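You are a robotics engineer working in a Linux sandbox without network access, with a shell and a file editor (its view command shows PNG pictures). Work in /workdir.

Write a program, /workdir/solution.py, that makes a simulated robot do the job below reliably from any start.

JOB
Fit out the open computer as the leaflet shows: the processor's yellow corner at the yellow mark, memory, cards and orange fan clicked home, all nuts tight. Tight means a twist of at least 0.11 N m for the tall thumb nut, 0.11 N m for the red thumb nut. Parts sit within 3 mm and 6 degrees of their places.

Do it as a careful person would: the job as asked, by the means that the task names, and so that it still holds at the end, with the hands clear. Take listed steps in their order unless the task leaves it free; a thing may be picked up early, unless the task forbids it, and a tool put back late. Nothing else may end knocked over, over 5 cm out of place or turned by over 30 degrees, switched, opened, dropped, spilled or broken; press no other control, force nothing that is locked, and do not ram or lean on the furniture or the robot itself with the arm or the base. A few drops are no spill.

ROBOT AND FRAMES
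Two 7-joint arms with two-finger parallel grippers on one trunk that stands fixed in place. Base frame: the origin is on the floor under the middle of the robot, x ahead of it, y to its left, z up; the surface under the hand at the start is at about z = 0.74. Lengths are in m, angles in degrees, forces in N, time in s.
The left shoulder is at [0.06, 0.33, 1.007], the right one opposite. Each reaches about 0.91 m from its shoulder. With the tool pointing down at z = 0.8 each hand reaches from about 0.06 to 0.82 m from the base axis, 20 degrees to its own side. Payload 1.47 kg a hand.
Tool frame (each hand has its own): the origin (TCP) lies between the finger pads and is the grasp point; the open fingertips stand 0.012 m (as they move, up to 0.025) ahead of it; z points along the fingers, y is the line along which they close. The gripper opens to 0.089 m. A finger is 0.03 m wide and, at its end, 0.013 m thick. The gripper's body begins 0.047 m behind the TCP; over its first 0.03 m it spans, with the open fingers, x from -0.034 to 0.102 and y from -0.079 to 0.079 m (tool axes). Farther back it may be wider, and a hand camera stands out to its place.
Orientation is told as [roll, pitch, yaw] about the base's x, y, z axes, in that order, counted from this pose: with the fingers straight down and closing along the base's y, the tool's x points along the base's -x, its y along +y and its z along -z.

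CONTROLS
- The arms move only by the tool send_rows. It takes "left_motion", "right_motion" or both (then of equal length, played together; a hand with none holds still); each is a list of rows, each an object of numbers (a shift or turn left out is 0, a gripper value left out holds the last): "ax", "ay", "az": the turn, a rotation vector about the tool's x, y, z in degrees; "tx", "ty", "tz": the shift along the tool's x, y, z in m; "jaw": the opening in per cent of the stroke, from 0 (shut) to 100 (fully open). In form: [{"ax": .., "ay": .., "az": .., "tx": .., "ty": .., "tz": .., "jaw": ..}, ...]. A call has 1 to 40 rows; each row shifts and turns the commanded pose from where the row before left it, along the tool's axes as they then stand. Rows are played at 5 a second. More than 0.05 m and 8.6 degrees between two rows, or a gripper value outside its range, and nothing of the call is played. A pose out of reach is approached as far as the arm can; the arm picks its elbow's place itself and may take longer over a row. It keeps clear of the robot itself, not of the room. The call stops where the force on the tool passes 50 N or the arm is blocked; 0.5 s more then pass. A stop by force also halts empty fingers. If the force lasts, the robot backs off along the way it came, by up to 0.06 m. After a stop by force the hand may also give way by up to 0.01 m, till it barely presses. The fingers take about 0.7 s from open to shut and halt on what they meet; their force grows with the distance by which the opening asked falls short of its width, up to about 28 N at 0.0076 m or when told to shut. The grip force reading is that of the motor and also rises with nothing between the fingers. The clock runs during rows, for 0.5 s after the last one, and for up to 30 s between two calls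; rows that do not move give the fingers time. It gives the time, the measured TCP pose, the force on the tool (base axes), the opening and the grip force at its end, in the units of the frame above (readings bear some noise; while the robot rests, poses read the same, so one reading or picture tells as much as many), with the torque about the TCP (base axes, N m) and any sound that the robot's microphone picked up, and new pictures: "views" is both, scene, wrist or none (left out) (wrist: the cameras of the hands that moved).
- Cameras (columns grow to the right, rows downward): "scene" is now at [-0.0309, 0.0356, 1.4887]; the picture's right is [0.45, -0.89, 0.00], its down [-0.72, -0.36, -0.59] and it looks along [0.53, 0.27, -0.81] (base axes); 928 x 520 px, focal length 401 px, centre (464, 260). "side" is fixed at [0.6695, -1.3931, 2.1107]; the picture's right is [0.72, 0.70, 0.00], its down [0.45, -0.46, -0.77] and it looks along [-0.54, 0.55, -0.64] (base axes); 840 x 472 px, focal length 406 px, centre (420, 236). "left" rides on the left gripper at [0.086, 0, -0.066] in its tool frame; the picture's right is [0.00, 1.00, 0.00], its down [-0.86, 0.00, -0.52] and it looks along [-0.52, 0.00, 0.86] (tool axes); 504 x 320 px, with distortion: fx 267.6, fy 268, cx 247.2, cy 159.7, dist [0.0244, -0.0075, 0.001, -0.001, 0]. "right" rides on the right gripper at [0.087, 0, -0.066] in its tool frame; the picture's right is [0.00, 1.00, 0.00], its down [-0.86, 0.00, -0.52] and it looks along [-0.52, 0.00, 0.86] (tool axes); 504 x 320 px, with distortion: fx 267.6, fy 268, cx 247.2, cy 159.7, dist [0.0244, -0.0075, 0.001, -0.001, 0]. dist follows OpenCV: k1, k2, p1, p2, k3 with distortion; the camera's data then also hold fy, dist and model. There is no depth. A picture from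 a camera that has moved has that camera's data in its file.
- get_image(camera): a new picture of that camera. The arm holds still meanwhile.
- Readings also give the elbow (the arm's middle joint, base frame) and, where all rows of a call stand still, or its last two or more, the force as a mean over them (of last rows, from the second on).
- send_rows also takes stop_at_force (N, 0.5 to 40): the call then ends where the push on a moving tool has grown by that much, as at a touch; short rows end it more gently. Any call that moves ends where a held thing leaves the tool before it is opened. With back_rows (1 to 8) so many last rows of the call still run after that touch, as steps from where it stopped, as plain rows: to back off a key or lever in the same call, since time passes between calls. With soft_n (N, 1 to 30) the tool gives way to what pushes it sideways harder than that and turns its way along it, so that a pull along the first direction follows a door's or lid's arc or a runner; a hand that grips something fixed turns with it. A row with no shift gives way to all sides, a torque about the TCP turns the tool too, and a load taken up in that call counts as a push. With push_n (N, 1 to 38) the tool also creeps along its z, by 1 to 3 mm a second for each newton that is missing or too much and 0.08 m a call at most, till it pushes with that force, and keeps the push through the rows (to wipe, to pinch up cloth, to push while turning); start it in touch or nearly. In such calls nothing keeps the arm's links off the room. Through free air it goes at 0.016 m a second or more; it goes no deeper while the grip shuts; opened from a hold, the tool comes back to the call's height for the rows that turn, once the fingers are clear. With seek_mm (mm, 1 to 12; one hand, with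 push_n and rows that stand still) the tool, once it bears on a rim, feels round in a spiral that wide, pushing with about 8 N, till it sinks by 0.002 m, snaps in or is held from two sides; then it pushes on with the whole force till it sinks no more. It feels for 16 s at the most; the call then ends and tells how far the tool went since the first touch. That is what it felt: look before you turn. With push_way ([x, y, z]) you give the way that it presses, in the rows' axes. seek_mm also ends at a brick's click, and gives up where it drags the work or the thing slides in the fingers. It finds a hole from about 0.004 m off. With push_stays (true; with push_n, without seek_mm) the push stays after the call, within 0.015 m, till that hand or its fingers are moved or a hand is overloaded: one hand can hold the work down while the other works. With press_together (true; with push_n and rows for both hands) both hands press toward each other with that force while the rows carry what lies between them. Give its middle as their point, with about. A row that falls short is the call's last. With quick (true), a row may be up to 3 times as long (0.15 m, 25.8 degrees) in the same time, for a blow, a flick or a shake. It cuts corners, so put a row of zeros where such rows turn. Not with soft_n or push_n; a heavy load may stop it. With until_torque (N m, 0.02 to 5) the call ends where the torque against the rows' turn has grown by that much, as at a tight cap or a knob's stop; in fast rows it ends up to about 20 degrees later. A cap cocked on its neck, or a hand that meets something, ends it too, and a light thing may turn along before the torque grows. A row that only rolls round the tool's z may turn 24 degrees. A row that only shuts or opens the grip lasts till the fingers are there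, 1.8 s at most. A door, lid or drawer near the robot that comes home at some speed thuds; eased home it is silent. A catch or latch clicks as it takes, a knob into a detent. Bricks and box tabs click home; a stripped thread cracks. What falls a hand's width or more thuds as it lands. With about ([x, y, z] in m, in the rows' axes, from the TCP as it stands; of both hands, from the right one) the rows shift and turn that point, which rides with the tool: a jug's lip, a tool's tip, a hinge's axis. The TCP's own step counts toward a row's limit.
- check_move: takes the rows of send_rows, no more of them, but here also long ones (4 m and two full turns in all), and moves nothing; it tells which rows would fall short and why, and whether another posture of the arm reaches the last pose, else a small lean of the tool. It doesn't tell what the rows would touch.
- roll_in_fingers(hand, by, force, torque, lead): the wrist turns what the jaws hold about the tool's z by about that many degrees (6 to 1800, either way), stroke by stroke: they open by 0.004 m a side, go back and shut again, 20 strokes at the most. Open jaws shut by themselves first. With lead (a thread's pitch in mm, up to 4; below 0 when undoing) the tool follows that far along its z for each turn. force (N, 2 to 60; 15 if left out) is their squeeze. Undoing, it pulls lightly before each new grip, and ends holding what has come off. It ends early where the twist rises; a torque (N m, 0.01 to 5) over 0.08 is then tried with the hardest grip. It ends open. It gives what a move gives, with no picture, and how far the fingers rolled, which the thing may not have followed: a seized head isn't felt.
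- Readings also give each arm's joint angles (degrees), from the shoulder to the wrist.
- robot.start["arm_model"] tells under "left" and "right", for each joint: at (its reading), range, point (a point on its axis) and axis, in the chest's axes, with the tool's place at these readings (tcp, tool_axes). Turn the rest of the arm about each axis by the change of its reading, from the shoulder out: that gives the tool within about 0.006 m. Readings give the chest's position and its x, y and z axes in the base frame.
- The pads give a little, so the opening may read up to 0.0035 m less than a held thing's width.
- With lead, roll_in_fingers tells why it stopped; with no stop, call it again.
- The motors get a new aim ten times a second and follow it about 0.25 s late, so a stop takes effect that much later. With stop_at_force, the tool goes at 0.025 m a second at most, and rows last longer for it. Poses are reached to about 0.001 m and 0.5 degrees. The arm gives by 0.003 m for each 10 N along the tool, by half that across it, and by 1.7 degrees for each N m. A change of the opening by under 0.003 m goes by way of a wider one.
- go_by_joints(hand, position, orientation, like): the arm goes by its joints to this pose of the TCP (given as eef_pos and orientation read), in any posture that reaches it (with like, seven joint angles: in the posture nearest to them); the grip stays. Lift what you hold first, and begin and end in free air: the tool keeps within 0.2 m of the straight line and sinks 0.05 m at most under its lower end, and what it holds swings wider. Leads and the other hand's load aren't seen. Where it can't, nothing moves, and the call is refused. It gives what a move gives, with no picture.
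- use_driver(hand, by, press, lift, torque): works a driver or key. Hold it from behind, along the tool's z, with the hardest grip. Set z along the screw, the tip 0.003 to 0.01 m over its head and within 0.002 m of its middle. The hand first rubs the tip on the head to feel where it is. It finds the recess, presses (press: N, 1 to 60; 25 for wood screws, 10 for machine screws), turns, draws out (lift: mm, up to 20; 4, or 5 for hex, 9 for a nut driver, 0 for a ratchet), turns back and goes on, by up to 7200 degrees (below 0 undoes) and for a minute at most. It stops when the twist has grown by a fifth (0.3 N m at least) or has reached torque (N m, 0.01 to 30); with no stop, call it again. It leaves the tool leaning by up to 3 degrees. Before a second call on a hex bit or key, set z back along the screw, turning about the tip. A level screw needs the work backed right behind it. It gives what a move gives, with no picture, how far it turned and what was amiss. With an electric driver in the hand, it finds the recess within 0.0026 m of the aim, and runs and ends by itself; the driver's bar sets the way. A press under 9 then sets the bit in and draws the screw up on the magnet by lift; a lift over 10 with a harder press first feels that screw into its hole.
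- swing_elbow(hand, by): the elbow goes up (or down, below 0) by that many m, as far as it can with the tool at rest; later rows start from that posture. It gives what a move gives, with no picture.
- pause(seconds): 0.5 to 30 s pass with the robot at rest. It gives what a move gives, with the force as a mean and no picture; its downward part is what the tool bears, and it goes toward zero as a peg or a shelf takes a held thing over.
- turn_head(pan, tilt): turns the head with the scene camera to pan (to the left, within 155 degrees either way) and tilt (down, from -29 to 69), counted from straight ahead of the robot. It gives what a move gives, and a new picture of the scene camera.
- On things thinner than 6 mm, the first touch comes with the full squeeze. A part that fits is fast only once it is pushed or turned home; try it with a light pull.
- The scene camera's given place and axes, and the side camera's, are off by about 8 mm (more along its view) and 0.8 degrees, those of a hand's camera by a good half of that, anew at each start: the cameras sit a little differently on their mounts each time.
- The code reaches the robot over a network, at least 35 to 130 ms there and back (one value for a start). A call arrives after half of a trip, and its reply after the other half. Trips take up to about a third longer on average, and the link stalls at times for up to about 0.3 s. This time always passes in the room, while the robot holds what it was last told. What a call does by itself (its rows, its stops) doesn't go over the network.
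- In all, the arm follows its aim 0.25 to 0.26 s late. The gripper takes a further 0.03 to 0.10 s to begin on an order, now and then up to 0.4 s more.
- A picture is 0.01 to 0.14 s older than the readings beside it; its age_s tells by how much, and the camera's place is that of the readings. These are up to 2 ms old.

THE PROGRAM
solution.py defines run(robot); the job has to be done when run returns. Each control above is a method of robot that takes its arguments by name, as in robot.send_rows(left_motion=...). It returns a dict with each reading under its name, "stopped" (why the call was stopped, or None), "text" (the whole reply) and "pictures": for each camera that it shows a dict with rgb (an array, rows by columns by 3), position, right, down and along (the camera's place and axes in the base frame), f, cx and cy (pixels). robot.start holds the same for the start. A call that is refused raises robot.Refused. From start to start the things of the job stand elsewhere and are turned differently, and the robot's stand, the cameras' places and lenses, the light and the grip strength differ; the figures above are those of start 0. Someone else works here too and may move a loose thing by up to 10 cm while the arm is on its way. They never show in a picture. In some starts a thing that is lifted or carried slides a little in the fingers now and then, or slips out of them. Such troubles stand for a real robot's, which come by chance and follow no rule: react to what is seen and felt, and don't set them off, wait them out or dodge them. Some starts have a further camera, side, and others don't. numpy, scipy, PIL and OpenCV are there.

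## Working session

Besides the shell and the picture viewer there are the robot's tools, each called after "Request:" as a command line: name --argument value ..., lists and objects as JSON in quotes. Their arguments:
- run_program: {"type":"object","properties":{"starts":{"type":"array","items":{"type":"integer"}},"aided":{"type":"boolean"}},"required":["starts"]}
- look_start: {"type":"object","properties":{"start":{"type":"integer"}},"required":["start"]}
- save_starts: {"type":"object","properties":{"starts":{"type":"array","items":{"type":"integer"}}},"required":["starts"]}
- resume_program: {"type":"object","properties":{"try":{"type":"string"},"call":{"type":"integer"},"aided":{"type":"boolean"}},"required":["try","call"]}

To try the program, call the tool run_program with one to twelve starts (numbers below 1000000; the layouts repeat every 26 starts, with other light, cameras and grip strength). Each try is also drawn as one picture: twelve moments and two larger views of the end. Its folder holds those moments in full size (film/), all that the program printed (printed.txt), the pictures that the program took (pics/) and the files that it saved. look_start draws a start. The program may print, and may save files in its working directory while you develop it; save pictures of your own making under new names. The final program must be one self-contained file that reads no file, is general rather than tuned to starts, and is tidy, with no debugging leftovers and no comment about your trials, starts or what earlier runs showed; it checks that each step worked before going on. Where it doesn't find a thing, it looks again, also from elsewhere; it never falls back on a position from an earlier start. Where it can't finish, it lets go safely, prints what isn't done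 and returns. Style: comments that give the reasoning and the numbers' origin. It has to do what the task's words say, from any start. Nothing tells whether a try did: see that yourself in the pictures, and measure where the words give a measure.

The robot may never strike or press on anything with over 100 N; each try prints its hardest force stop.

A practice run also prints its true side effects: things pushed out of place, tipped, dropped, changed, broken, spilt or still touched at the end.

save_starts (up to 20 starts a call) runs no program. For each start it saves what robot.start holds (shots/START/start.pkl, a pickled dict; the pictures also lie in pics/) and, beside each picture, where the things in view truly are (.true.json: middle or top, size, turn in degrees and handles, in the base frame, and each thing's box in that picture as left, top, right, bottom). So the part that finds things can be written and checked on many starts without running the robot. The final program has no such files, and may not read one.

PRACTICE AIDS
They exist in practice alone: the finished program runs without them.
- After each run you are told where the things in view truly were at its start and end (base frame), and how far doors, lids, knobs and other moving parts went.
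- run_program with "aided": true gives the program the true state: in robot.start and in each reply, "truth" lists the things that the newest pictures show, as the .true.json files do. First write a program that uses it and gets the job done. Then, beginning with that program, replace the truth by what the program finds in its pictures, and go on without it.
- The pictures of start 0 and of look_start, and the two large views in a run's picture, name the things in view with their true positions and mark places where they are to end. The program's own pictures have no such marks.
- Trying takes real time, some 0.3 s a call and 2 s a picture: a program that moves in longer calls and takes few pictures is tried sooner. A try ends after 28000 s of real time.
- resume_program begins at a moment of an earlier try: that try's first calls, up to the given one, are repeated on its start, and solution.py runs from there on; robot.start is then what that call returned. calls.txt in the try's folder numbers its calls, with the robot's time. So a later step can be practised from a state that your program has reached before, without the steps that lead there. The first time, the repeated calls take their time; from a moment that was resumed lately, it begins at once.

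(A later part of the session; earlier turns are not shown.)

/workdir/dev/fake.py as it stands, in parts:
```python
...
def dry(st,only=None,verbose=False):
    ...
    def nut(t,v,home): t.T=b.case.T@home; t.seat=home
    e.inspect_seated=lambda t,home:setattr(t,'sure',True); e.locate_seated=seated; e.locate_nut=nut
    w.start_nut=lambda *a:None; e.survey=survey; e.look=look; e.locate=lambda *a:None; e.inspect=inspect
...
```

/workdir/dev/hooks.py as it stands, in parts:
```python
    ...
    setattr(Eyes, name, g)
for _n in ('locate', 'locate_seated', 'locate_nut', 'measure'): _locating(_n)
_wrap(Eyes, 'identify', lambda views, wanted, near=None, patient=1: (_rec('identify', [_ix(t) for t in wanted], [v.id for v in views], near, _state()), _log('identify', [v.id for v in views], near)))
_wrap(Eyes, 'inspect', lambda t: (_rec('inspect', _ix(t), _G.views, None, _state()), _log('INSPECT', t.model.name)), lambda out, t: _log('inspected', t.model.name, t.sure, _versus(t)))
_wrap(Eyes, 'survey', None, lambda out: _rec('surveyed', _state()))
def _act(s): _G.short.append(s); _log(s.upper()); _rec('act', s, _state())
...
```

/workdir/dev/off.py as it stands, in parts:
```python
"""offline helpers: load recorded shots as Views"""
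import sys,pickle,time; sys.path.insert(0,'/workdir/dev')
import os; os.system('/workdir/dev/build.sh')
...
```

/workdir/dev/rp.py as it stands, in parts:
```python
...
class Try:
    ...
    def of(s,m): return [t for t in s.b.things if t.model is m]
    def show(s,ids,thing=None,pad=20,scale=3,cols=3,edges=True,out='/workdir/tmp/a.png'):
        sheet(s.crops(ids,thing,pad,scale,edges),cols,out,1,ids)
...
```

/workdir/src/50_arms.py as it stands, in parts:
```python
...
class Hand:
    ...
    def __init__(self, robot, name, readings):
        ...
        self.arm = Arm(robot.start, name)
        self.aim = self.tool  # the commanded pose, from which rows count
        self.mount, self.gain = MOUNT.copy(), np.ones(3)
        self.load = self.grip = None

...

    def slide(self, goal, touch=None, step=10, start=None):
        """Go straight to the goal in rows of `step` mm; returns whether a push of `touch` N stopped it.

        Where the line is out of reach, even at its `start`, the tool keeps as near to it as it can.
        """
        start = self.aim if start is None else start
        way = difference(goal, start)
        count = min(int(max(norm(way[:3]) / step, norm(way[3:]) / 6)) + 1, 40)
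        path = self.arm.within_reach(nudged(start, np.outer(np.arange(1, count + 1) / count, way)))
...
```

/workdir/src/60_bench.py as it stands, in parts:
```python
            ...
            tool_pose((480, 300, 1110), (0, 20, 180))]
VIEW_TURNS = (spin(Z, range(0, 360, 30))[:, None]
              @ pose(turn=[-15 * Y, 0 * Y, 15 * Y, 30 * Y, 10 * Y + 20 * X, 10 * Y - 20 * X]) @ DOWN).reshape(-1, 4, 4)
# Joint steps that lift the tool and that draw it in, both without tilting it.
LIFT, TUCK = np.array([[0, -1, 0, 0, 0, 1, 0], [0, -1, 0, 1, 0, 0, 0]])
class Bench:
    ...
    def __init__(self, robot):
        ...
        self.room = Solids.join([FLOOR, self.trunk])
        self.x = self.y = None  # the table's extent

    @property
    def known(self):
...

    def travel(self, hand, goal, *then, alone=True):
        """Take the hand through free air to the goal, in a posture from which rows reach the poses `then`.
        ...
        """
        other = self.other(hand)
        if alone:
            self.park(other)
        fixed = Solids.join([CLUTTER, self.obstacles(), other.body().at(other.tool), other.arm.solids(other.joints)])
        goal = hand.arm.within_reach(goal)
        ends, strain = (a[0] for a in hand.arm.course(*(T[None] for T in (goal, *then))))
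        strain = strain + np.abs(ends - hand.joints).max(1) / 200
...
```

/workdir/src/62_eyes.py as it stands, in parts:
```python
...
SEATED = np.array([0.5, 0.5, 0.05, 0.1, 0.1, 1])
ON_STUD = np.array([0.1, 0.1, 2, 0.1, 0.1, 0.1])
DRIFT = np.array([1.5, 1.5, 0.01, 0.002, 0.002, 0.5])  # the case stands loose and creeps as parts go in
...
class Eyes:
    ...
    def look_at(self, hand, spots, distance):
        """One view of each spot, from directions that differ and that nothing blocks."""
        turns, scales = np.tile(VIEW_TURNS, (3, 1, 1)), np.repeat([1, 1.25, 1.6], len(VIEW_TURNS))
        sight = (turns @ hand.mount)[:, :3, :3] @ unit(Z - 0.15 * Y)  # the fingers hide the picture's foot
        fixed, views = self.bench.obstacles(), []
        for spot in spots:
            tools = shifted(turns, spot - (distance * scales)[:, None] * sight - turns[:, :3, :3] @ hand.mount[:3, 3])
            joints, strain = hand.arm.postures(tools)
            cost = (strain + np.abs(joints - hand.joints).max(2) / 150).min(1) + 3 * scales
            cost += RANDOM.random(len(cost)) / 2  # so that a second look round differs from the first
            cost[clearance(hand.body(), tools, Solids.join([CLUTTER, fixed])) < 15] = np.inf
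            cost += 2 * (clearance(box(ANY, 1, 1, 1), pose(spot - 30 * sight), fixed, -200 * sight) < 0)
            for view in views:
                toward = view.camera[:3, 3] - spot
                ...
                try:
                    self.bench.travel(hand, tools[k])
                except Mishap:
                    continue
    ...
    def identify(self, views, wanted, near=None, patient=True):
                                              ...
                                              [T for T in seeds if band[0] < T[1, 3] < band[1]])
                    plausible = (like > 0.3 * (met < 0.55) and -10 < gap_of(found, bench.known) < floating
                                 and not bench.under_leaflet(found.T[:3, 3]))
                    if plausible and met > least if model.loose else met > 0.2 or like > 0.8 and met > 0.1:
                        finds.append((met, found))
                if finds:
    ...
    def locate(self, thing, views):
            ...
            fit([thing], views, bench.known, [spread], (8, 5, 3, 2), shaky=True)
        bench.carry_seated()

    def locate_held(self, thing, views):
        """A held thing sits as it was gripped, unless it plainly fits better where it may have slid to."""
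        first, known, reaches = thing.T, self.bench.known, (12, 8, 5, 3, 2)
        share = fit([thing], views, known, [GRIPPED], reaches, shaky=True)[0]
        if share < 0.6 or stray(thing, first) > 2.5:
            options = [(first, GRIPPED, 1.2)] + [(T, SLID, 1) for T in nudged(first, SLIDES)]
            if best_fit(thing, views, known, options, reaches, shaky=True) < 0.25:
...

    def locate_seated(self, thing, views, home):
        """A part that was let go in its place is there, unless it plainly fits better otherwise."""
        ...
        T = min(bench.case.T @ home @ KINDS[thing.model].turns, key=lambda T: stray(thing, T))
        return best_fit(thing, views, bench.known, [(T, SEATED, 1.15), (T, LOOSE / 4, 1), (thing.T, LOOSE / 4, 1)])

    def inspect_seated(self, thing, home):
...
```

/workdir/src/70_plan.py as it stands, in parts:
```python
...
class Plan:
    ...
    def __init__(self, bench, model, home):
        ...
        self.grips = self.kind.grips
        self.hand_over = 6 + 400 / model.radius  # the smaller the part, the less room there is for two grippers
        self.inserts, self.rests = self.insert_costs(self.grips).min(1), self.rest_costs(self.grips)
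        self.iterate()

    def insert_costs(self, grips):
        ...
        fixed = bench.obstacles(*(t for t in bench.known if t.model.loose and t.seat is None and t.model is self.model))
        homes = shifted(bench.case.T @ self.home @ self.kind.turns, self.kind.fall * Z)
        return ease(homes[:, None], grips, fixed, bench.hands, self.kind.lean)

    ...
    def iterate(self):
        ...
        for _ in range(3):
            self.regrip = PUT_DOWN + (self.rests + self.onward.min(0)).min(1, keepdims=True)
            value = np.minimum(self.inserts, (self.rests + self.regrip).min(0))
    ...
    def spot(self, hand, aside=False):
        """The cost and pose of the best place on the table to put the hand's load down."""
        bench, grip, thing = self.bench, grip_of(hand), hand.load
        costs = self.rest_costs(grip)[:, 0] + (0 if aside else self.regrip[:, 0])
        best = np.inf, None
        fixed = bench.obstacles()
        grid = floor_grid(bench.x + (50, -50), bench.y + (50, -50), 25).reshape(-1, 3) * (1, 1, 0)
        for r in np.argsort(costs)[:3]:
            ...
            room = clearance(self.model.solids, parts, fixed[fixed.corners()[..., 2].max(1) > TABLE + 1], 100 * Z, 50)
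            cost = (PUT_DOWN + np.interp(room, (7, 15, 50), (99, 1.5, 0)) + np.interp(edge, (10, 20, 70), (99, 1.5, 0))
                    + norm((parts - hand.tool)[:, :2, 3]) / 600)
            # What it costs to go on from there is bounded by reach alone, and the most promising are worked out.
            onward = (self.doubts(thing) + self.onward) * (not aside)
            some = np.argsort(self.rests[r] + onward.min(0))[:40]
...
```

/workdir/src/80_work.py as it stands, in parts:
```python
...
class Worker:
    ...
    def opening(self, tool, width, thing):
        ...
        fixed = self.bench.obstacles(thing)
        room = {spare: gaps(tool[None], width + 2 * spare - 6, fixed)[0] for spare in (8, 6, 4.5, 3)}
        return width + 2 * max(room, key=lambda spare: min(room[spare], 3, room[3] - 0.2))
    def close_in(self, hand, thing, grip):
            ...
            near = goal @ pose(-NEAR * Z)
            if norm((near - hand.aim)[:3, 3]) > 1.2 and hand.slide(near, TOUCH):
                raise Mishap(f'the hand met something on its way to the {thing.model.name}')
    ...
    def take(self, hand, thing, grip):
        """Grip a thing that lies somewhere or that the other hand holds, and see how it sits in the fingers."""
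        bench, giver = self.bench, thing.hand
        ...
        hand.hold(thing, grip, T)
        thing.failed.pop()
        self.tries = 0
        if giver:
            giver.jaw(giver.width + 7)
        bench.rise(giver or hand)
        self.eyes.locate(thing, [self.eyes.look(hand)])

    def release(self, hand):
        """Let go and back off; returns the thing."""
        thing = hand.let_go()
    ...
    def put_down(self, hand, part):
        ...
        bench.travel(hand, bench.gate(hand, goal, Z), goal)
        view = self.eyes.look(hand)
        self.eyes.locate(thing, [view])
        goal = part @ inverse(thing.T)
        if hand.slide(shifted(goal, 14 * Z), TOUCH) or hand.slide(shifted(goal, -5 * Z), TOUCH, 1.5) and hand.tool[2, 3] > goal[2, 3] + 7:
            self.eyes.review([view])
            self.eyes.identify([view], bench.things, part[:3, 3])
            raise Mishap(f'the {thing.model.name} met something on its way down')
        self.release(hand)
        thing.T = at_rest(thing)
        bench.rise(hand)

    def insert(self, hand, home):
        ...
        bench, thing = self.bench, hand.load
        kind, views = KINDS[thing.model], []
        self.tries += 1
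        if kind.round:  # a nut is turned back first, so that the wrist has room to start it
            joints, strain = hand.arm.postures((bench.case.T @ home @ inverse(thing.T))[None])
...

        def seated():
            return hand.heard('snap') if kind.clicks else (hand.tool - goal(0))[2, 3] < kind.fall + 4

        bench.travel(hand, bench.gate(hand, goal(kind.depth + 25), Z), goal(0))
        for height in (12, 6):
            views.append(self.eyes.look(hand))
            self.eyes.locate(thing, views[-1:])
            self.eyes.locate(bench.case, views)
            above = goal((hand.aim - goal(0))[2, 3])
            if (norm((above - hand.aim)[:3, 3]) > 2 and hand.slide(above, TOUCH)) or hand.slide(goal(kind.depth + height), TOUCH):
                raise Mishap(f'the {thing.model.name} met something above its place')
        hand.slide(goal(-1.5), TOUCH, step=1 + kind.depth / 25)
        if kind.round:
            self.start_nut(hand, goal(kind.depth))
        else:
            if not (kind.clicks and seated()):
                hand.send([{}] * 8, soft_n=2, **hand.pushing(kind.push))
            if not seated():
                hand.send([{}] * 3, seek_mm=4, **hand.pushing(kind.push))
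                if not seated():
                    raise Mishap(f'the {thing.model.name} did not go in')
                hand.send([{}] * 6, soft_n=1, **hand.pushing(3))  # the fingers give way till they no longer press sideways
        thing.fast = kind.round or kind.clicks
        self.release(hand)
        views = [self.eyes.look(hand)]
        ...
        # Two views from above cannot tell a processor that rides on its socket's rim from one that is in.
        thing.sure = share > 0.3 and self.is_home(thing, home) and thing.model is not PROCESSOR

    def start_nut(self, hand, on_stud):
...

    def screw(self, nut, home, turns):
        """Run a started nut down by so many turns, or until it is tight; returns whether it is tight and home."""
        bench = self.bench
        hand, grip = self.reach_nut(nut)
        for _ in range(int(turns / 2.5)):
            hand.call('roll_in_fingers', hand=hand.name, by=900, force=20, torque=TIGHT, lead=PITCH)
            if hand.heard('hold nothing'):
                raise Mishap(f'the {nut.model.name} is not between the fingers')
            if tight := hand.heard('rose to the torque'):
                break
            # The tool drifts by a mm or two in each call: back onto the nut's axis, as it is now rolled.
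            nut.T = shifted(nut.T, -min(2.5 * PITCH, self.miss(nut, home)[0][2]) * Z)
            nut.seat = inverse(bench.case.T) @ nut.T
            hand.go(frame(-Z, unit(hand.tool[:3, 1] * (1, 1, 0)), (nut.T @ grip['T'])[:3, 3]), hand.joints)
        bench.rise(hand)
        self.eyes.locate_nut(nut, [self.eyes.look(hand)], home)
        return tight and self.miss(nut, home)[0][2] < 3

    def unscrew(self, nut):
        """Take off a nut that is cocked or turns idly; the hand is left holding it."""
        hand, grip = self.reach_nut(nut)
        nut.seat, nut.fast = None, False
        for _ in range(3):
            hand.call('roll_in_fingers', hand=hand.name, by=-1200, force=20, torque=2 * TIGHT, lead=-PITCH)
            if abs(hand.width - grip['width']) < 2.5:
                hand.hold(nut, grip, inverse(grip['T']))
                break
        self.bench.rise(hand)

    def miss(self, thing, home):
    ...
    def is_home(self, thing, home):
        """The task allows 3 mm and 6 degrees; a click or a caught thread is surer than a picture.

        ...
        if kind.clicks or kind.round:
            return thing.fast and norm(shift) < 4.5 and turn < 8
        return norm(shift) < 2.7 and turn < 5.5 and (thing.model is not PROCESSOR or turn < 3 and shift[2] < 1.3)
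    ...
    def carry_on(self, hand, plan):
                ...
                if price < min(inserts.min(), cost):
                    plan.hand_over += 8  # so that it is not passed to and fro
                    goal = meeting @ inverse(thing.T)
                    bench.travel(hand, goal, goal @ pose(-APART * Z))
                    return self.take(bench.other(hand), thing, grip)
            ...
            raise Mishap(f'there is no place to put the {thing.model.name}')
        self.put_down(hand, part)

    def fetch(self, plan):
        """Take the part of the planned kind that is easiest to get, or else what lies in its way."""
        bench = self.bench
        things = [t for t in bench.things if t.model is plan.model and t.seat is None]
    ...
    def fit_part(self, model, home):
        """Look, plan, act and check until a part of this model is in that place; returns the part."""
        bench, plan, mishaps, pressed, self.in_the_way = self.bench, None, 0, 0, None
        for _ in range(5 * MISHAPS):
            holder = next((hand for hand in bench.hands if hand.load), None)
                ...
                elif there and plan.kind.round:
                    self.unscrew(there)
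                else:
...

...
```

```bash
cd /workdir && cat > tmp/e2.py <<'EOF'
import sys; sys.path.insert(0,'/workdir/dev')
from sub import sub
sub('src/50_arms.py',
"""        self.aim = self.tool  # the commanded pose, from which rows count
""","""        self.aim = self.tool  # the commanded pose, from which rows count
        self.meant = self.aim  # the pose last asked for, which may be out of reach
""",
'''    def slide(self, goal, touch=None, step=10, start=None):
        """Go straight to the goal in rows of `step` mm; returns whether a push of `touch` N stopped it.

        Where the line is out of reach, even at its `start`, the tool keeps as near to it as it can.
        """
        start = self.aim if start is None else start
        way = difference(goal, start)
''','''    def slide(self, goal, touch=None, step=10):
        """Go straight to the goal in rows of `step` mm; returns whether a push of `touch` N stopped it.

        Where the line is out of reach, even at its start, the tool keeps as near to it as it can.
        """
        start = self.meant if np.allclose(self.arm.within_reach(self.meant), self.aim, atol=0.01) else self.aim
        way, self.meant = difference(goal, start), goal
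''')
sub('src/60_bench.py',
"""        goal = hand.arm.within_reach(goal)
        ends,""","""        hand.meant, goal = goal, hand.arm.within_reach(goal)
        ends,""",
"""        self.x = self.y = None  # the table's extent
""","""        self.x = self.y = None  # the table's extent
        self.bumps = []  # solids where a part that was being put down met something unseen
""",
"""VIEW_TURNS = (spin(Z, range(0, 360, 30))[:, None]
              @ pose(turn=[-15 * Y, 0 * Y, 15 * Y, 30 * Y, 10 * Y + 20 * X, 10 * Y - 20 * X]) @ DOWN).reshape(-1, 4, 4)
""","""# The tool's turns for looking at what lies on the table, and for looking in under the other gripper.
FROM_ABOVE, FROM_ASIDE = ((spin(Z, range(0, 360, 30))[:, None] @ pose(turn=leans) @ DOWN).reshape(-1, 4, 4) for leans in (
    [-15 * Y, 0 * Y, 15 * Y, 30 * Y, 10 * Y + 20 * X, 10 * Y - 20 * X], [-15 * Y, -30 * Y, -45 * Y]))
""",
"""    def travel(self, hand, goal, *then, alone=True):""","""    def round_about(self, hand):
        \"\"\"All that a travelling hand has to keep clear of.\"\"\"
        other = self.other(hand)
        return Solids.join([CLUTTER, self.obstacles(), other.body().at(other.tool), other.arm.solids(other.joints)])

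    def travel(self, hand, goal, *then, alone=True):""",
"""        other = self.other(hand)
        if alone:
            self.park(other)
        fixed = Solids.join([CLUTTER, self.obstacles(), other.body().at(other.tool), other.arm.solids(other.joints)])
""","""        if alone:
            self.park(self.other(hand))
        fixed = self.round_about(hand)
""")
sub('src/62_eyes.py',
'''        """One view of each spot, from directions that differ and that nothing blocks."""
        turns, scales = np.tile(VIEW_TURNS, (3, 1, 1)), np.repeat([1, 1.25, 1.6], len(VIEW_TURNS))
        sight = (turns @ hand.mount)[:, :3, :3] @ unit(Z - 0.15 * Y)  # the fingers hide the picture's foot
        fixed, views = self.bench.obstacles(), []
''','''        """One view of each spot, from directions that differ and that nothing blocks."""
        bench, other, views = self.bench, self.bench.other(hand), []
        turns = FROM_ASIDE if other.load else FROM_ABOVE
        turns, scales = np.tile(turns, (3, 1, 1)), np.repeat([1, 1.25, 1.6], len(turns))
        sight = (turns @ hand.mount)[:, :3, :3] @ unit(Z - 0.15 * Y)  # the fingers hide the picture's foot
        if not other.load:
            bench.park(other)
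        fixed, screens = bench.round_about(hand), Solids.join([bench.obstacles(), gripper(other.width).at(other.tool)])
''',
"""            cost[clearance(hand.body(), tools, Solids.join([CLUTTER, fixed])) < 15] = np.inf
            cost += 2 * (clearance(box(ANY, 1, 1, 1), pose(spot - 30 * sight), fixed, -200 * sight) < 0)
""","""            cost[(clearance(hand.body(), tools, fixed) < 15) | (norm((tools - other.tool)[:, :3, 3]) < APART)] = np.inf
            cost += 2 * (clearance(box(ANY, 1, 1, 1), pose(spot - 30 * sight), screens, -200 * sight) < 0)
""",
"""                    self.bench.travel(hand, tools[k])
""","""                    bench.travel(hand, tools[k], alone=False)
""",
"""                    plausible = (like > 0.3 * (met < 0.55) and -10 < gap_of(found, bench.known) < floating
                                 and not bench.under_leaflet(found.T[:3, 3]))
                    if plausible and met > least if model.loose else met > 0.2 or like > 0.8 and met > 0.1:
""","""                    # The clearer the edges, the less is asked of the colours: beyond the table's edge they gain nothing.
                    gap = gap_of(found, bench.known)
                    plausible = (like > (0.3 if met < 0.55 else 0 if met < 0.65 or gap < -3 else -0.5)
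                                 and -10 < gap < floating and not bench.under_leaflet(found.T[:3, 3]))
                    if plausible and met > least if model.loose else met > 0.2 or like > 0.8 * (model is not RACK) and met > 0.1:
""",
'''    def locate_seated(self, thing, views, home):''','''    def inspect_held(self, hand):
        """Its own camera sees a load from one side only, so the other one measures where it has slid to."""
        bench, thing = self.bench, hand.load
        goal = shifted(hand.aim, (max(bench.x[0] + 130, 440), 130, HIGH + 90) - bench.place(thing)[:3, 3])
        thing.sure = True
        bench.travel(hand, goal)
        views = self.look_at(bench.other(hand), [bench.place(thing)[:3, 3]] * 3, 260)
        if len(views) > 1:
            self.locate_held(thing, views)

    def locate_seated(self, thing, views, home):''',
"""        return best_fit(thing, views, bench.known, [(T, SEATED, 1.15), (T, LOOSE / 4, 1), (thing.T, LOOSE / 4, 1)])
""","""        options = [(T, SEATED, 1.15), (T, LOOSE / 4, 1), (thing.T, LOOSE / 4, 1)]
        share = best_fit(thing, views, bench.known, options)
        if share < 0.6:
            share = best_fit(thing, views, bench.known, options + [(stuck, LOOSE / 4, 1) for stuck in T @ STUCK])
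        return share
""",
"""ON_STUD =""","""STUCK = pose([8 * Z] + [6 * Z] * 4, 12 * np.array([0 * Z, X, -X, Y, -Y]))  # ways to stick above the seat
ON_STUD =""")
sub('src/70_plan.py',
"""        self.hand_over = 6 + 400 / model.radius  # the smaller the part, the less room there is for two grippers
        self.inserts, self.rests = self.insert_costs(self.grips).min(1), self.rest_costs(self.grips)
        self.iterate()
""","""        self.put_down = PUT_DOWN
        self.hand_over = 6 + 400 / model.radius  # the smaller the part, the less room there is for two grippers
        self.rests = self.rest_costs(self.grips)
        self.refresh()

    def refresh(self):
        self.inserts = self.insert_costs(self.grips).min(1)
        self.iterate()
""",
"""        homes = shifted(bench.case.T @ self.home @ self.kind.turns, self.kind.fall * Z)
""","""        height = -2.5 if self.kind.clicks else self.kind.fall  # for a click the last 3 mm must be free as well
        homes = shifted(bench.case.T @ self.home @ self.kind.turns, height * Z)
""",
"self.regrip = PUT_DOWN + (","self.regrip = self.put_down + (",
"cost = (PUT_DOWN + np.interp(room","cost = (self.put_down + np.interp(room",
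"""        fixed = bench.obstacles()
        grid""","""        fixed = Solids.join([bench.obstacles(), *bench.bumps])
        grid""",
"onward = (self.doubts(thing) + self.onward) * (not aside)","onward = np.zeros(self.onward.shape) if aside else self.onward",
"bench, grip, thing = self.bench, grip_of(hand), hand.load","bench, grip = self.bench, grip_of(hand)")
sub('src/80_work.py',
"for spare in (8, 6, 4.5, 3)}","for spare in (8, 6, 4.5, 3)[2 * thing.fast:]}",
"""            if norm((near - hand.aim)[:3, 3]) > 1.2 and""","""            if norm((near - hand.meant)[:3, 3]) > 1.2 and""",
'''"""Grip a thing that lies somewhere or that the other hand holds, and see how it sits in the fingers."""''',
'''"""Grip a thing that lies somewhere or that the other hand holds."""''',
"""        thing.failed.pop()
        self.tries = 0
""","""        thing.failed.pop()
        # A nut that comes from the other hand may sit askew and would start cocked; from the table it is plumb.
        thing.sure, self.tries = True, 3 * bool(giver and KINDS[thing.model].round)
""",
"""        self.eyes.locate(thing, [self.eyes.look(hand)])

    def release""","""
    def release""",
"""        view = self.eyes.look(hand)
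        self.eyes.locate(thing, [view])
        goal = part @ inverse(thing.T)
        if hand.slide(shifted(goal, 14 * Z), TOUCH) or hand.slide(shifted(goal, -5 * Z), TOUCH, 1.5) and hand.tool[2, 3] > goal[2, 3] + 7:
            self.eyes.review([view])
            self.eyes.identify([view], bench.things, part[:3, 3])
            raise Mishap(f'the {thing.model.name} met something on its way down')
        self.release(hand)
        thing.T = at_rest(thing)
""","""        # A load may have slid down in the fingers by up to 10 mm, and then touches that much sooner.
        if not hand.slide(shifted(goal, 20 * Z), TOUCH):
            hand.slide(shifted(goal, -5 * Z), TOUCH, 1.5)
        if hand.tool[2, 3] > goal[2, 3] + 12:
            bench.bumps.append(thing.model.solids.at(bench.place(thing)))
            raise Mishap(f'the {thing.model.name} met something on its way down')
        self.release(hand)
        thing.T, thing.failed = at_rest(thing), []
""",
"""        def seated():
            return hand.heard('snap') if kind.clicks else (hand.tool - goal(0))[2, 3] < kind.fall + 4

        bench.travel(hand, bench.gate(hand, goal(kind.depth + 25), Z), goal(0))
        for height in (12, 6):
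            views.append(self.eyes.look(hand))
            self.eyes.locate(thing, views[-1:])
            self.eyes.locate(bench.case, views)
            above = goal((hand.aim - goal(0))[2, 3])
            if (norm((above - hand.aim)[:3, 3]) > 2 and hand.slide(above, TOUCH)) or hand.slide(goal(kind.depth + height), TOUCH):
                raise Mishap(f'the {thing.model.name} met something above its place')
        hand.slide(goal(-1.5), TOUCH, step=1 + kind.depth / 25)
        if kind.round:
            self.start_nut(hand, goal(kind.depth))
        else:
            if not (kind.clicks and seated()):
                hand.send([{}] * 8, soft_n=2, **hand.pushing(kind.push))
            if not seated():
                hand.send([{}] * 3, seek_mm=4, **hand.pushing(kind.push))
                if not seated():
                    raise Mishap(f'the {thing.model.name} did not go in')
                hand.send([{}] * 6, soft_n=1, **hand.pushing(3))  # the fingers give way till they no longer press sideways
        thing.fast = kind.round or kind.clicks
""","""        def left_to_go():
            return (hand.tool - goal(0))[2, 3]

        def seated():
            return hand.heard('snap') if kind.clicks else left_to_go() < max(kind.fall + 4, 0.6 * kind.depth)

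        bench.travel(hand, bench.gate(hand, goal(kind.depth + 30), Z), goal(0))
        for height in (20, 12):  # leaves room for a load that has slid down in the fingers
            views.append(self.eyes.look(hand))
            self.eyes.locate(bench.case, views)
            above = goal((hand.meant - goal(0))[2, 3])
            if (norm((above - hand.meant)[:3, 3]) > 2 and hand.slide(above, TOUCH)) or hand.slide(goal(kind.depth + height), TOUCH):
                raise Mishap(f'the {thing.model.name} met something above its place')
        hand.slide(goal(-1.5), TOUCH, step=1 + kind.depth / 25)
        smoothly = True
        if kind.round:
            self.start_nut(hand, goal(kind.depth))
        else:
            if not (kind.clicks and seated()):
                hand.send([{}] * 8, soft_n=2, **hand.pushing(kind.push))
            smoothly = seated() and left_to_go() < 3
            if not seated():
                hand.send([{}] * 3, seek_mm=4, **hand.pushing(kind.push))
                if not seated():
                    raise Mishap(f'the {thing.model.name} did not go in')
                hand.send([{}] * 6, soft_n=1, **hand.pushing(3))  # the fingers give way till they no longer press sideways
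        thing.fast = kind.round or kind.clicks
""",
"""        thing.sure = share > 0.3 and self.is_home(thing, home) and thing.model is not PROCESSOR
""","""        plain = share > 0.3 if thing.fast else smoothly and share > 0.5 and thing.model is not PROCESSOR
        thing.sure = plain and self.is_home(thing, home)
""",
'''    def screw(self, nut, home, turns):
        """Run a started nut down by so many turns, or until it is tight; returns whether it is tight and home."""
        bench = self.bench
        hand, grip = self.reach_nut(nut)
        for _ in range(int(turns / 2.5)):
            hand.call('roll_in_fingers', hand=hand.name, by=900, force=20, torque=TIGHT, lead=PITCH)
            if hand.heard('hold nothing'):
                raise Mishap(f'the {nut.model.name} is not between the fingers')
            if tight := hand.heard('rose to the torque'):
                break
            # The tool drifts by a mm or two in each call: back onto the nut's axis, as it is now rolled.
            nut.T = shifted(nut.T, -min(2.5 * PITCH, self.miss(nut, home)[0][2]) * Z)
            nut.seat = inverse(bench.case.T) @ nut.T
            hand.go(frame(-Z, unit(hand.tool[:3, 1] * (1, 1, 0)), (nut.T @ grip['T'])[:3, 3]), hand.joints)
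        bench.rise(hand)
        self.eyes.locate_nut(nut, [self.eyes.look(hand)], home)
        return tight and self.miss(nut, home)[0][2] < 3

    def unscrew(self, nut):
        """Take off a nut that is cocked or turns idly; the hand is left holding it."""
        hand, grip = self.reach_nut(nut)
        nut.seat, nut.fast = None, False
        for _ in range(3):
            hand.call('roll_in_fingers', hand=hand.name, by=-1200, force=20, torque=2 * TIGHT, lead=-PITCH)
            if abs(hand.width - grip['width']) < 2.5:
                hand.hold(nut, grip, inverse(grip['T']))
                break
        self.bench.rise(hand)
''','''    def roll(self, hand, grip, nut, home, turns, torque, until):
        """Roll a nut down, or with `turns` below 0 up, till the robot says `until`; returns whether it did."""
        sign = np.sign(turns)
        for _ in range(int(abs(turns) / 2.5)):
            hand.call('roll_in_fingers', hand=hand.name, by=int(900 * sign), force=20, torque=torque, lead=float(PITCH * sign))
            if hand.heard(until):
                return True
            if hand.heard('hold nothing'):
                raise Mishap(f'the {nut.model.name} is not between the fingers')
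            # The tool drifts by a mm or two in each call: back onto the nut's axis, as it is now rolled.
            height = self.miss(nut, home)[0][2]
            nut.T = shifted(nut.T, (np.clip(height - 2.5 * PITCH * sign, 0, KINDS[nut.model].depth) - height) * Z)
            hand.go(frame(-Z, unit(hand.tool[:3, 1] * (1, 1, 0)), (nut.T @ grip['T'])[:3, 3]), hand.joints)
        return False

    def screw(self, nut, home, turns):
        """Run a started nut down by so many turns, or until it is tight; returns whether it is tight and home."""
        hand, grip = self.reach_nut(nut)
        tight = self.roll(hand, grip, nut, home, turns, TIGHT, 'rose to the torque')
        nut.seat = inverse(self.bench.case.T) @ nut.T
        self.bench.rise(hand)
        self.eyes.locate_nut(nut, [self.eyes.look(hand)], home)
        return tight and self.miss(nut, home)[0][2] < 3

    def unscrew(self, nut, home):
        """Take off a nut that is cocked or turns idly; the hand is left holding it."""
        hand, grip = self.reach_nut(nut)
        nut.seat, nut.sure = None, False
        if self.roll(hand, grip, nut, home, -15, 3 * TIGHT, 'has come off'):
            hand.hold(nut, grip, inverse(grip['T']))
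            nut.sure, self.tries = True, 2  # it may sit askew, so it is better put down and gripped anew
        self.bench.rise(hand)
''',
'''"""The task allows 3 mm and 6 degrees; a click or a caught thread is surer than a picture.''',
'''"""The task allows 3 mm and 6 degrees; a click or a thread that tightens is surer than a picture.''',
"return thing.fast and norm(shift) < 4.5 and turn < 8","return (thing.fast or kind.round) and norm(shift) < 4.5 and turn < 8",
"""                    plan.hand_over += 8  # so that it is not passed to and fro
""","""                    plan.hand_over += 8  # so that it is not passed to and fro
                    plan.iterate()
""",
"""        self.put_down(hand, part)

    def fetch""","""        self.put_down(hand, part)
        plan.put_down += 3 * (thing.model is plan.model)  # nor put down and taken up for ever
        plan.iterate()

    def fetch""",
"""        bench, plan, mishaps, pressed, self.in_the_way = self.bench, None, 0, 0, None
""","""        bench, mishaps, pressed, self.in_the_way = self.bench, 0, 0, None
        plan = Plan(bench, model, home)
""",
"""                    bench.carry_seated()
                    continue
                plan, there = plan or Plan(bench, model, home), self.near_home(model, home)
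                if holder:
""","""                    bench.carry_seated()
                    plan.refresh()
                    continue
                there = self.near_home(model, home)
                if holder and not holder.load.sure:
                    self.eyes.inspect_held(holder)
                elif holder:
""",
"self.unscrew(there)","self.unscrew(there, home)",
"""                    break
                plan = None
""","""                    break
                if bench.case.T is not None:
                    plan.refresh()
""",
"""        for _ in range(5):
            nut = self.fit_part(model, home)
            try:
                if self.screw(nut, home, turns) or turns < 10:
                    return
                nut.seat, nut.fast = None, False
                raise Mishap('it is not tight in its place')
""","""        for attempt in range(8):
            nut = self.fit_part(model, home)
            try:
                if attempt % 3 == 2:
                    self.unscrew(nut, home)
                elif self.screw(nut, home, turns) or turns < 10:
                    return
                else:
                    raise Mishap('it is not tight in its place')
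""",
"""        kind, views = KINDS[thing.model], []
        self.tries += 1
""","""        kind, views = KINDS[thing.model], []
        self.tries += 1
""",
"""        hand.slide(goal(-1.5), TOUCH, step""","""        hand.slide(goal(-1.5), TOUCH, step""",
"""            if (norm((above - hand.meant)""","""            thing.sure = False  # if it does not go in now, it may have slid
            if (norm((above - hand.meant)""")
EOF
python tmp/e2.py && sed -i 's/e.inspect_seated=lambda/e.inspect_held=lambda h:setattr(h.load,"sure",True); e.inspect_seated=lambda/' dev/fake.py && sed -i "s/^_wrap(Eyes, 'survey'/_wrap(Eyes, 'inspect_held', lambda h: _act('held?'))\n_wrap(Eyes, 'survey'/; s/('locate', 'locate_seated',/('locate', 'locate_held', 'locate_seated',/" dev/hooks.py && dev/mk.sh 'range(18)' && cat dev/off.py | head -30; ls tmp/w*.pkl | wc -l
(python dev/fake.py 0 1 2 4 5 6 7 8 9 10 11 12 13 > tmp/f1.txt 2>&1 &  python dev/fake.py 14 15 16 17 18 19 20 21 22 23 24 25 > tmp/f2.txt 2>&1 & ) ; sleep 200; cat tmp/f1.txt tmp/f2.txt
```

```text
"""offline helpers: load recorded shots as Views"""
import sys,pickle,time; sys.path.insert(0,'/workdir/dev')
import os; os.system('/workdir/dev/build.sh')
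from sol import *
import sol
from show import sheet,gam
np.set_printoptions(precision=2,suppress=True,linewidth=160)
def tool_of(p,o):
    T=pose(np.array(p)*1e3); T[:3,:3]=Rotation.from_euler('xyz',o,degrees=True).as_matrix()@np.diag([-1.,1,-1]); return T
def cam_of(p):
    M=np.array([p['right'],p['down'],p['along']]).T; U,S,V=np.linalg.svd(M); T=pose(np.array(p['position'])*1e3); T[:3,:3]=U@V; return T
def load(run):
    sh=pickle.load(open(f'/workdir/runs/{run}/shots.pkl','rb')); views=[]; mounts={}
    for p in sh:
        l=p.get('last'); h=p['hand']
        if l: tools={k:tool_of(l[k+'_eef_pos'],l[k+'_orientation']) for k in('left','right')}; w={k:l[k+'_width']*1e3 for k in tools}
        else: tools={h:tool_of(p['tcp'],p['ori'])}; w={h:p['width']*1e3}
        if h not in mounts: mounts[h]=inverse(tools[h])@cam_of(p)
        g=[]
        for k in tools:
            g+=[fingers(w[k]).at(tools[k]),palm(w[k]).at(tools[k])]+([CAMERA.at(tools[k])] if k!=h else [])
        g=Solids.join(g); g.half=g.half+1
        v=View(p,h,tools,g,mounts[h]); v.tag=p['tag']; v.truth=p['truth'] or []; v.raw=p; views.append(v)
    return views,mounts
MODELS={m.name:m for m in vars(sol).values() if isinstance(m,Model)}
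def truth_list(views):
    out=[]
    for v in views:
        for t in v.truth:
            if not any(o['name']==t['name'] and np.linalg.norm(np.subtract(o['centre'],t['centre']))<0.006 for o in out): out.append(t)
37
0 cpu 51 t 1521 go 65  proc:L18v60 proc:Li heat:Li tall:Li tall:Li oran:Li memo:Li memo:Li netw:L3>R62i45 grap:Li case:Li case:L15i15 disk:Li disk:Li disk:Li clam:Li red:Li red:Li powe:Li
1 cpu 56 t 1605 go 63  proc:L14i heat:Li tall:Li tall:Li oran:Li memo:Li memo:Li netw:L24>R48i30 grap:L>R45i30 case:Li case:Li disk:Li disk:Li disk:Li clam:Li red:L15v15 red:Li red:L30v30 red:Li powe:Li
2 cpu 74 t 1616 go 69  proc:L3i heat:Li tall:L15v15 tall:Li tall:L45v45 tall:Li oran:Li memo:Li memo:Li netw:Li grap:Li case:Li case:Li disk:Li disk:Li disk:L45i45 clam:Li red:R15v15 red:Li red:L45v45 red:Li powe:Li
14 cpu 63 t 1565 go 59  proc:R15v15 proc:Li heat:Li tall:Li tall:Li oran:Li memo:Li memo:Li netw:L9>R46i30 grap:Li case:Li case:Li disk:Li disk:Li disk:Li clam:Li red:Li red:L15v15 red:Li powe:Li
15 cpu 69 t 1551 go 60  proc:Li heat:Li tall:Li tall:L15v15 tall:Li oran:Li memo:Li memo:Li netw:Li grap:L>R45i30 case:Li case:Li disk:Li disk:Li disk:Li clam:Li red:Li red:Rv red:Li powe:Li
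```

```bash
cd /workdir && python - <<'EOF'
import sys; sys.path.insert(0,'/workdir/dev')
from sub import sub
sub('src/80_work.py',"""            bench.bumps.append(thing.model.solids.at(bench.place(thing)))
""","""            bench.bumps.append(thing.model.solids.at(bench.place(thing)))
            thing.sure = False
""")
EOF
sleep 560; cat tmp/f1.txt tmp/f2.txt | sed 's/ heat:Li tall:Li tall:Li oran:Li//; s/ memo:Li memo:Li//; s/ disk:Li disk:Li disk:Li//; s/ case:Li case:Li//' | tail -n +1 | cut -c1-330
```

```text
0 cpu 51 t 1521 go 65  proc:L18v60 proc:Li netw:L3>R62i45 grap:Li case:Li case:L15i15 clam:Li red:Li red:Li powe:Li
1 cpu 56 t 1605 go 63  proc:L14i netw:L24>R48i30 grap:L>R45i30 clam:Li red:L15v15 red:Li red:L30v30 red:Li powe:Li
2 cpu 74 t 1616 go 69  proc:L3i heat:Li tall:L15v15 tall:Li tall:L45v45 tall:Li oran:Li netw:Li grap:Li disk:Li disk:Li disk:L45i45 clam:Li red:R15v15 red:Li red:L45v45 red:Li powe:Li
4 cpu 92 t 1615 go 63  proc:R9v30 proc:Li netw:Li grap:L>R46i15 clam:Li red:R13v15 red:Li red:L30v30 red:Li powe:Li
5 cpu 58 t 1548 go 61  proc:R4v15 proc:Li netw:L4>R77>L45i grap:Li clam:Li red:L3i red:Li powe:Li
6 cpu 91 t 1567 go 61  proc:L41v30 proc:Li heat:Li tall:Li tall:L15v15 tall:Li oran:Li netw:Li grap:Li clam:Li red:Ri red:L15v15 red:Li powe:Li
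7 cpu 76 t 1635 go 63  proc:L45v45 proc:Li heat:Li tall:Li tall:L60v60 tall:Li oran:Li netw:Li grap:Li clam:Li red:R15v15 red:Li red:L30v30 red:Li powe:Li
8 cpu 105 t 1525 go 56  proc:Rv proc:Li heat:Li tall:L15v15 tall:Li tall:L15v15 tall:Li oran:Li memo:Li memo:L4i[there is no way to grip the network card] FAIL(network card)  grap:Li clam:Li red:Li red:Li powe:Li
14 cpu 63 t 1565 go 59  proc:R15v15 proc:Li netw:L9>R46i30 grap:Li clam:Li red:Li red:L15v15 red:Li powe:Li
15 cpu 69 t 1551 go 60  proc:Li heat:Li tall:Li tall:L15v15 tall:Li oran:Li netw:Li grap:L>R45i30 clam:Li red:Li red:Rv red:Li powe:Li
16 cpu 85 t 1554 go 57  proc:Li netw:L5>R46i30 grap:Li clam:Li red:L15v15 red:Li red:L15v15 red:Li powe:Li
17 cpu 89 t 1683 go 76  proc:Rv proc:Li netw:L1>R46i45 grap:L>R46i45 case:Li case:L4i disk:Li disk:Li disk:L30i30 clam:Li red:L15v15 red:Li red:R45v45 red:Li powe:Li
18 cpu 81 t 1555 go 55  proc:L15v15 proc:Li heat:Li tall:Li tall:L30v30 tall:Li oran:Li netw:L11i grap:L6>R45i15 clam:Li red:L5i red:L5i powe:Li
19 cpu 92 t 1574 go 60  proc:L14i heat:Li tall:Li tall:L30v30 tall:Li oran:Li netw:L30>R61i15 grap:Li disk:Li disk:Li disk:L1i clam:Li red:Li red:L15v15 red:Li powe:Li
20 cpu 100 t 1622 go 64  proc:Rv proc:Li heat:Li tall:Li tall:L15v15 tall:Li oran:Li netw:Li grap:Li clam:Li red:L30v30 red:Li red:R45v45 red:Li powe:Li
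```

```bash
cd /workdir && sleep 330; (tail -n +9 tmp/f1.txt; tail -n +8 tmp/f2.txt) | sed 's/ heat:Li tall:Li tall:Li oran:Li//; s/ memo:Li memo:Li//; s/ disk:Li disk:Li disk:Li//; s/ case:Li case:Li//' | cut -c1-330; pgrep -f fake.py
```

```text
9 cpu 78 t 1549 go 56  proc:Li heat:Li tall:Li tall:L30v30 tall:Li oran:Li netw:Li grap:Li disk:Li disk:Li disk:L15i15 clam:Li red:L30v30 red:Li red:L30v30 red:Li powe:Li
10 cpu 60 t 1552 go 65  proc:R2v15 proc:Li heat:L15i15 tall:Li tall:Li oran:Li netw:L5>R45i30 grap:L61>R55i15 clam:Li red:Li red:Li powe:Li
11 cpu 74 t 1554 go 57  proc:L30v30 proc:Li heat:Li tall:Li tall:L15v15 tall:Li oran:Li netw:Li grap:Li clam:Li red:Li red:L15v15 red:Li powe:Li
12 cpu 52 t 1531 go 64  proc:Rv proc:Li heat:L30i30 tall:Li tall:Li oran:Li netw:Li grap:Li disk:Li disk:Li disk:L15i15 clam:Li red:Li red:R30v30 red:Li powe:Li
13 cpu 82 t 1523 go 52  proc:Rv proc:Li netw:L15i15 grap:Li clam:Li red:Li red:L15v15 red:Li powe:Li
21 cpu 112 t 1560 go 61 [missing] FAIL(processor)  heat:Li tall:Li tall:R15v15 tall:Li oran:Li netw:L>R46i45 grap:Li clam:Li red:R15v15 red:Li red:L15v15 red:Li powe:Li
22 cpu 97 t 1560 go 59  proc:Rv proc:Li netw:L25i15 grap:Li disk:Li disk:L2i disk:L2i clam:Li red:Li red:R30>L72v30 red:Li powe:Li
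23 cpu 90 t 1508 go 57  proc:R30v30 proc:Li heat:Li tall:Li tall:L15v15 tall:Li oran:Li netw:Li grap:Li[missing] FAIL(case fan)  FAIL(case fan)  disk:L1i disk:L2i disk:L14i15 clam:Li red:L30v30 red:Li red:L45v45 red:Li powe:Li
24 cpu 57 t 1425 go 49  proc:L15v15 proc:Li netw:L15i15[there is no way to grip the graphics car] FAIL(graphics card)  disk:Li disk:Li disk:L1i clam:Li red:Li red:Li powe:Li
2827
```

```bash
cd /workdir && ls runs | grep "^022" | tr '\n' ' '; for s in 340 346 355 359 360 362; do echo; echo $s; grep -a "no way to grip" runs/022_start$s/log.txt | awk '{print $1,$5,$6,$7,$8}' | uniq -f1 | head -5; ls runs/022_start$s/*.pkl; done; python dev/gap.py 8:netw 24:grap
```

```text
022_start340 022_start341 022_start346 022_start352 022_start355 022_start356 022_start357 022_start358 022_start359 022_start360 022_start361 022_start362 
340

346
735.8 PRINT network card: there

355

359
647.8 PRINT processor: there is
783.3 PRINT network card: there
2089.8 PRINT red thumb nut:

360
1866.6 PRINT red thumb nut:

362
1261.5 PRINT graphics card: there
1582.6 PRINT disk drive: there
== 8 table [298. 890.] [-162.  758.]
up [ 0.15  0.98 -0.1 ] cost inf
network card at [597.6  589.71 757.49] grips 402 finite onward [384 384] finite inserts [98 58] min [0.16 0.42]
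  tilt 11 excess [-101.  391.] gap -5.2 disk drive onward [17.6 17.1] w 73.0
  tilt 11 excess [-101.  391.] gap -5.2 disk drive onward [17.6 17.1] w 73.0
  tilt 11 excess [-107.  379.] gap -8.5 disk drive onward [25.1 24.1] w 60.0
  tilt 11 excess [-107.  379.] gap -8.5 disk drive onward [25.1 24.1] w 60.0
  tilt 23 excess [-124.  397.] gap -10.2 disk drive onward [20.5 20.3] w 73.0
  tilt 23 excess [-124.  397.] gap -10.2 disk drive onward [19.3 18.8] w 73.0
  tilt 23 excess [-127.  398.] gap -10.3 room4 onward [19.4 18.9] w 73.0
  tilt 23 excess [-127.  398.] gap -10.3 room4 onward [21.2 20.9] w 73.0
== 24 table [242. 834.] [-58. 862.]
up [ 0.06  0.99 -0.13] cost inf
graphics card at [517.8  750.04 757.51] grips 586 finite onward [586 586] finite inserts [146  70] min [0.2  1.12]
  tilt 14 excess [-142.  431.] gap -2.6 disk drive onward [18.3 18.1] w 59.7
  tilt 14 excess [-142.  431.] gap -2.6 disk drive onward [18.  17.8] w 59.7
  tilt 14 excess [-143.  431.] gap -2.8 disk drive onward [18.2 17.9] w 59.7
  tilt 14 excess [-143.  431.] gap -2.8 disk drive onward [17.8 17.7] w 59.7
  tilt 8 excess [-79. 483.] gap -4.6 disk drive onward [17.1 16.5] w 59.7
  tilt 8 excess [-79. 483.] gap -4.6 disk drive onward [17.1 16.5] w 59.7
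  tilt 8 excess [-54. 503.] gap -4.6 disk drive onward [17.5 16.4] w 59.7
  tilt 8 excess [-54. 503.] gap -4.6 disk drive onward [17.5 16.4] w 59.7ls: cannot access 'runs/022_start340/*.pkl': No such file or directory
ls: cannot access 'runs/022_start346/*.pkl': No such file or directory
ls: cannot access 'runs/022_start355/*.pkl': No such file or directory
ls: cannot access 'runs/022_start359/*.pkl': No such file or directory
ls: cannot access 'runs/022_start360/*.pkl': No such file or directory
ls: cannot access 'runs/022_start362/*.pkl': No such file or directory
```

```bash
cd /workdir && cat > tmp/v1.py <<'EOF'
import sys; sys.path.insert(0,'/workdir/dev')
from rp import *
crops=[]
for run,m in (('026_start346',NETWORK),('026_start362',GRAPHICS)):
    t=Try(run); t.restore(t.find('surveyed')[0][-1]); th=t.of(m)[0]
    vs=facing(th,t.views(sorted(t.raw)),3); print([v.id for v in vs], th.T.round(2))
    crops+=t.crops([v.id for v in vs],th,45,3,False)
sheet(crops,3,'/workdir/tmp/a.png',1,list(range(6)))
EOF
python tmp/v1.py; cat tmp/f2.txt | tail -1 | cut -c1-300
```

```text
[34, 33, 35] [[ -0.57   0.01  -0.82 597.33]
 [ -0.81   0.2    0.56 589.99]
 [  0.17   0.98  -0.11 758.03]
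 [  0.     0.     0.     1.  ]]
[32, 31, 30] [[ -0.86  -0.03  -0.51 517.76]
 [ -0.51   0.17   0.85 750.51]
 [  0.06   0.99  -0.16 758.35]
 [  0.     0.     0.     1.  ]]
25 cpu 57 t 1509 go 55  proc:L30v30 proc:Li heat:Li tall:Li tall:Li oran:Li memo:Li memo:Li netw:Li grap:Li case:Li case:L15i15 disk:Li disk:Li disk:Li clam:Li red:Li red:L30v30 red:Li powe:Li
```

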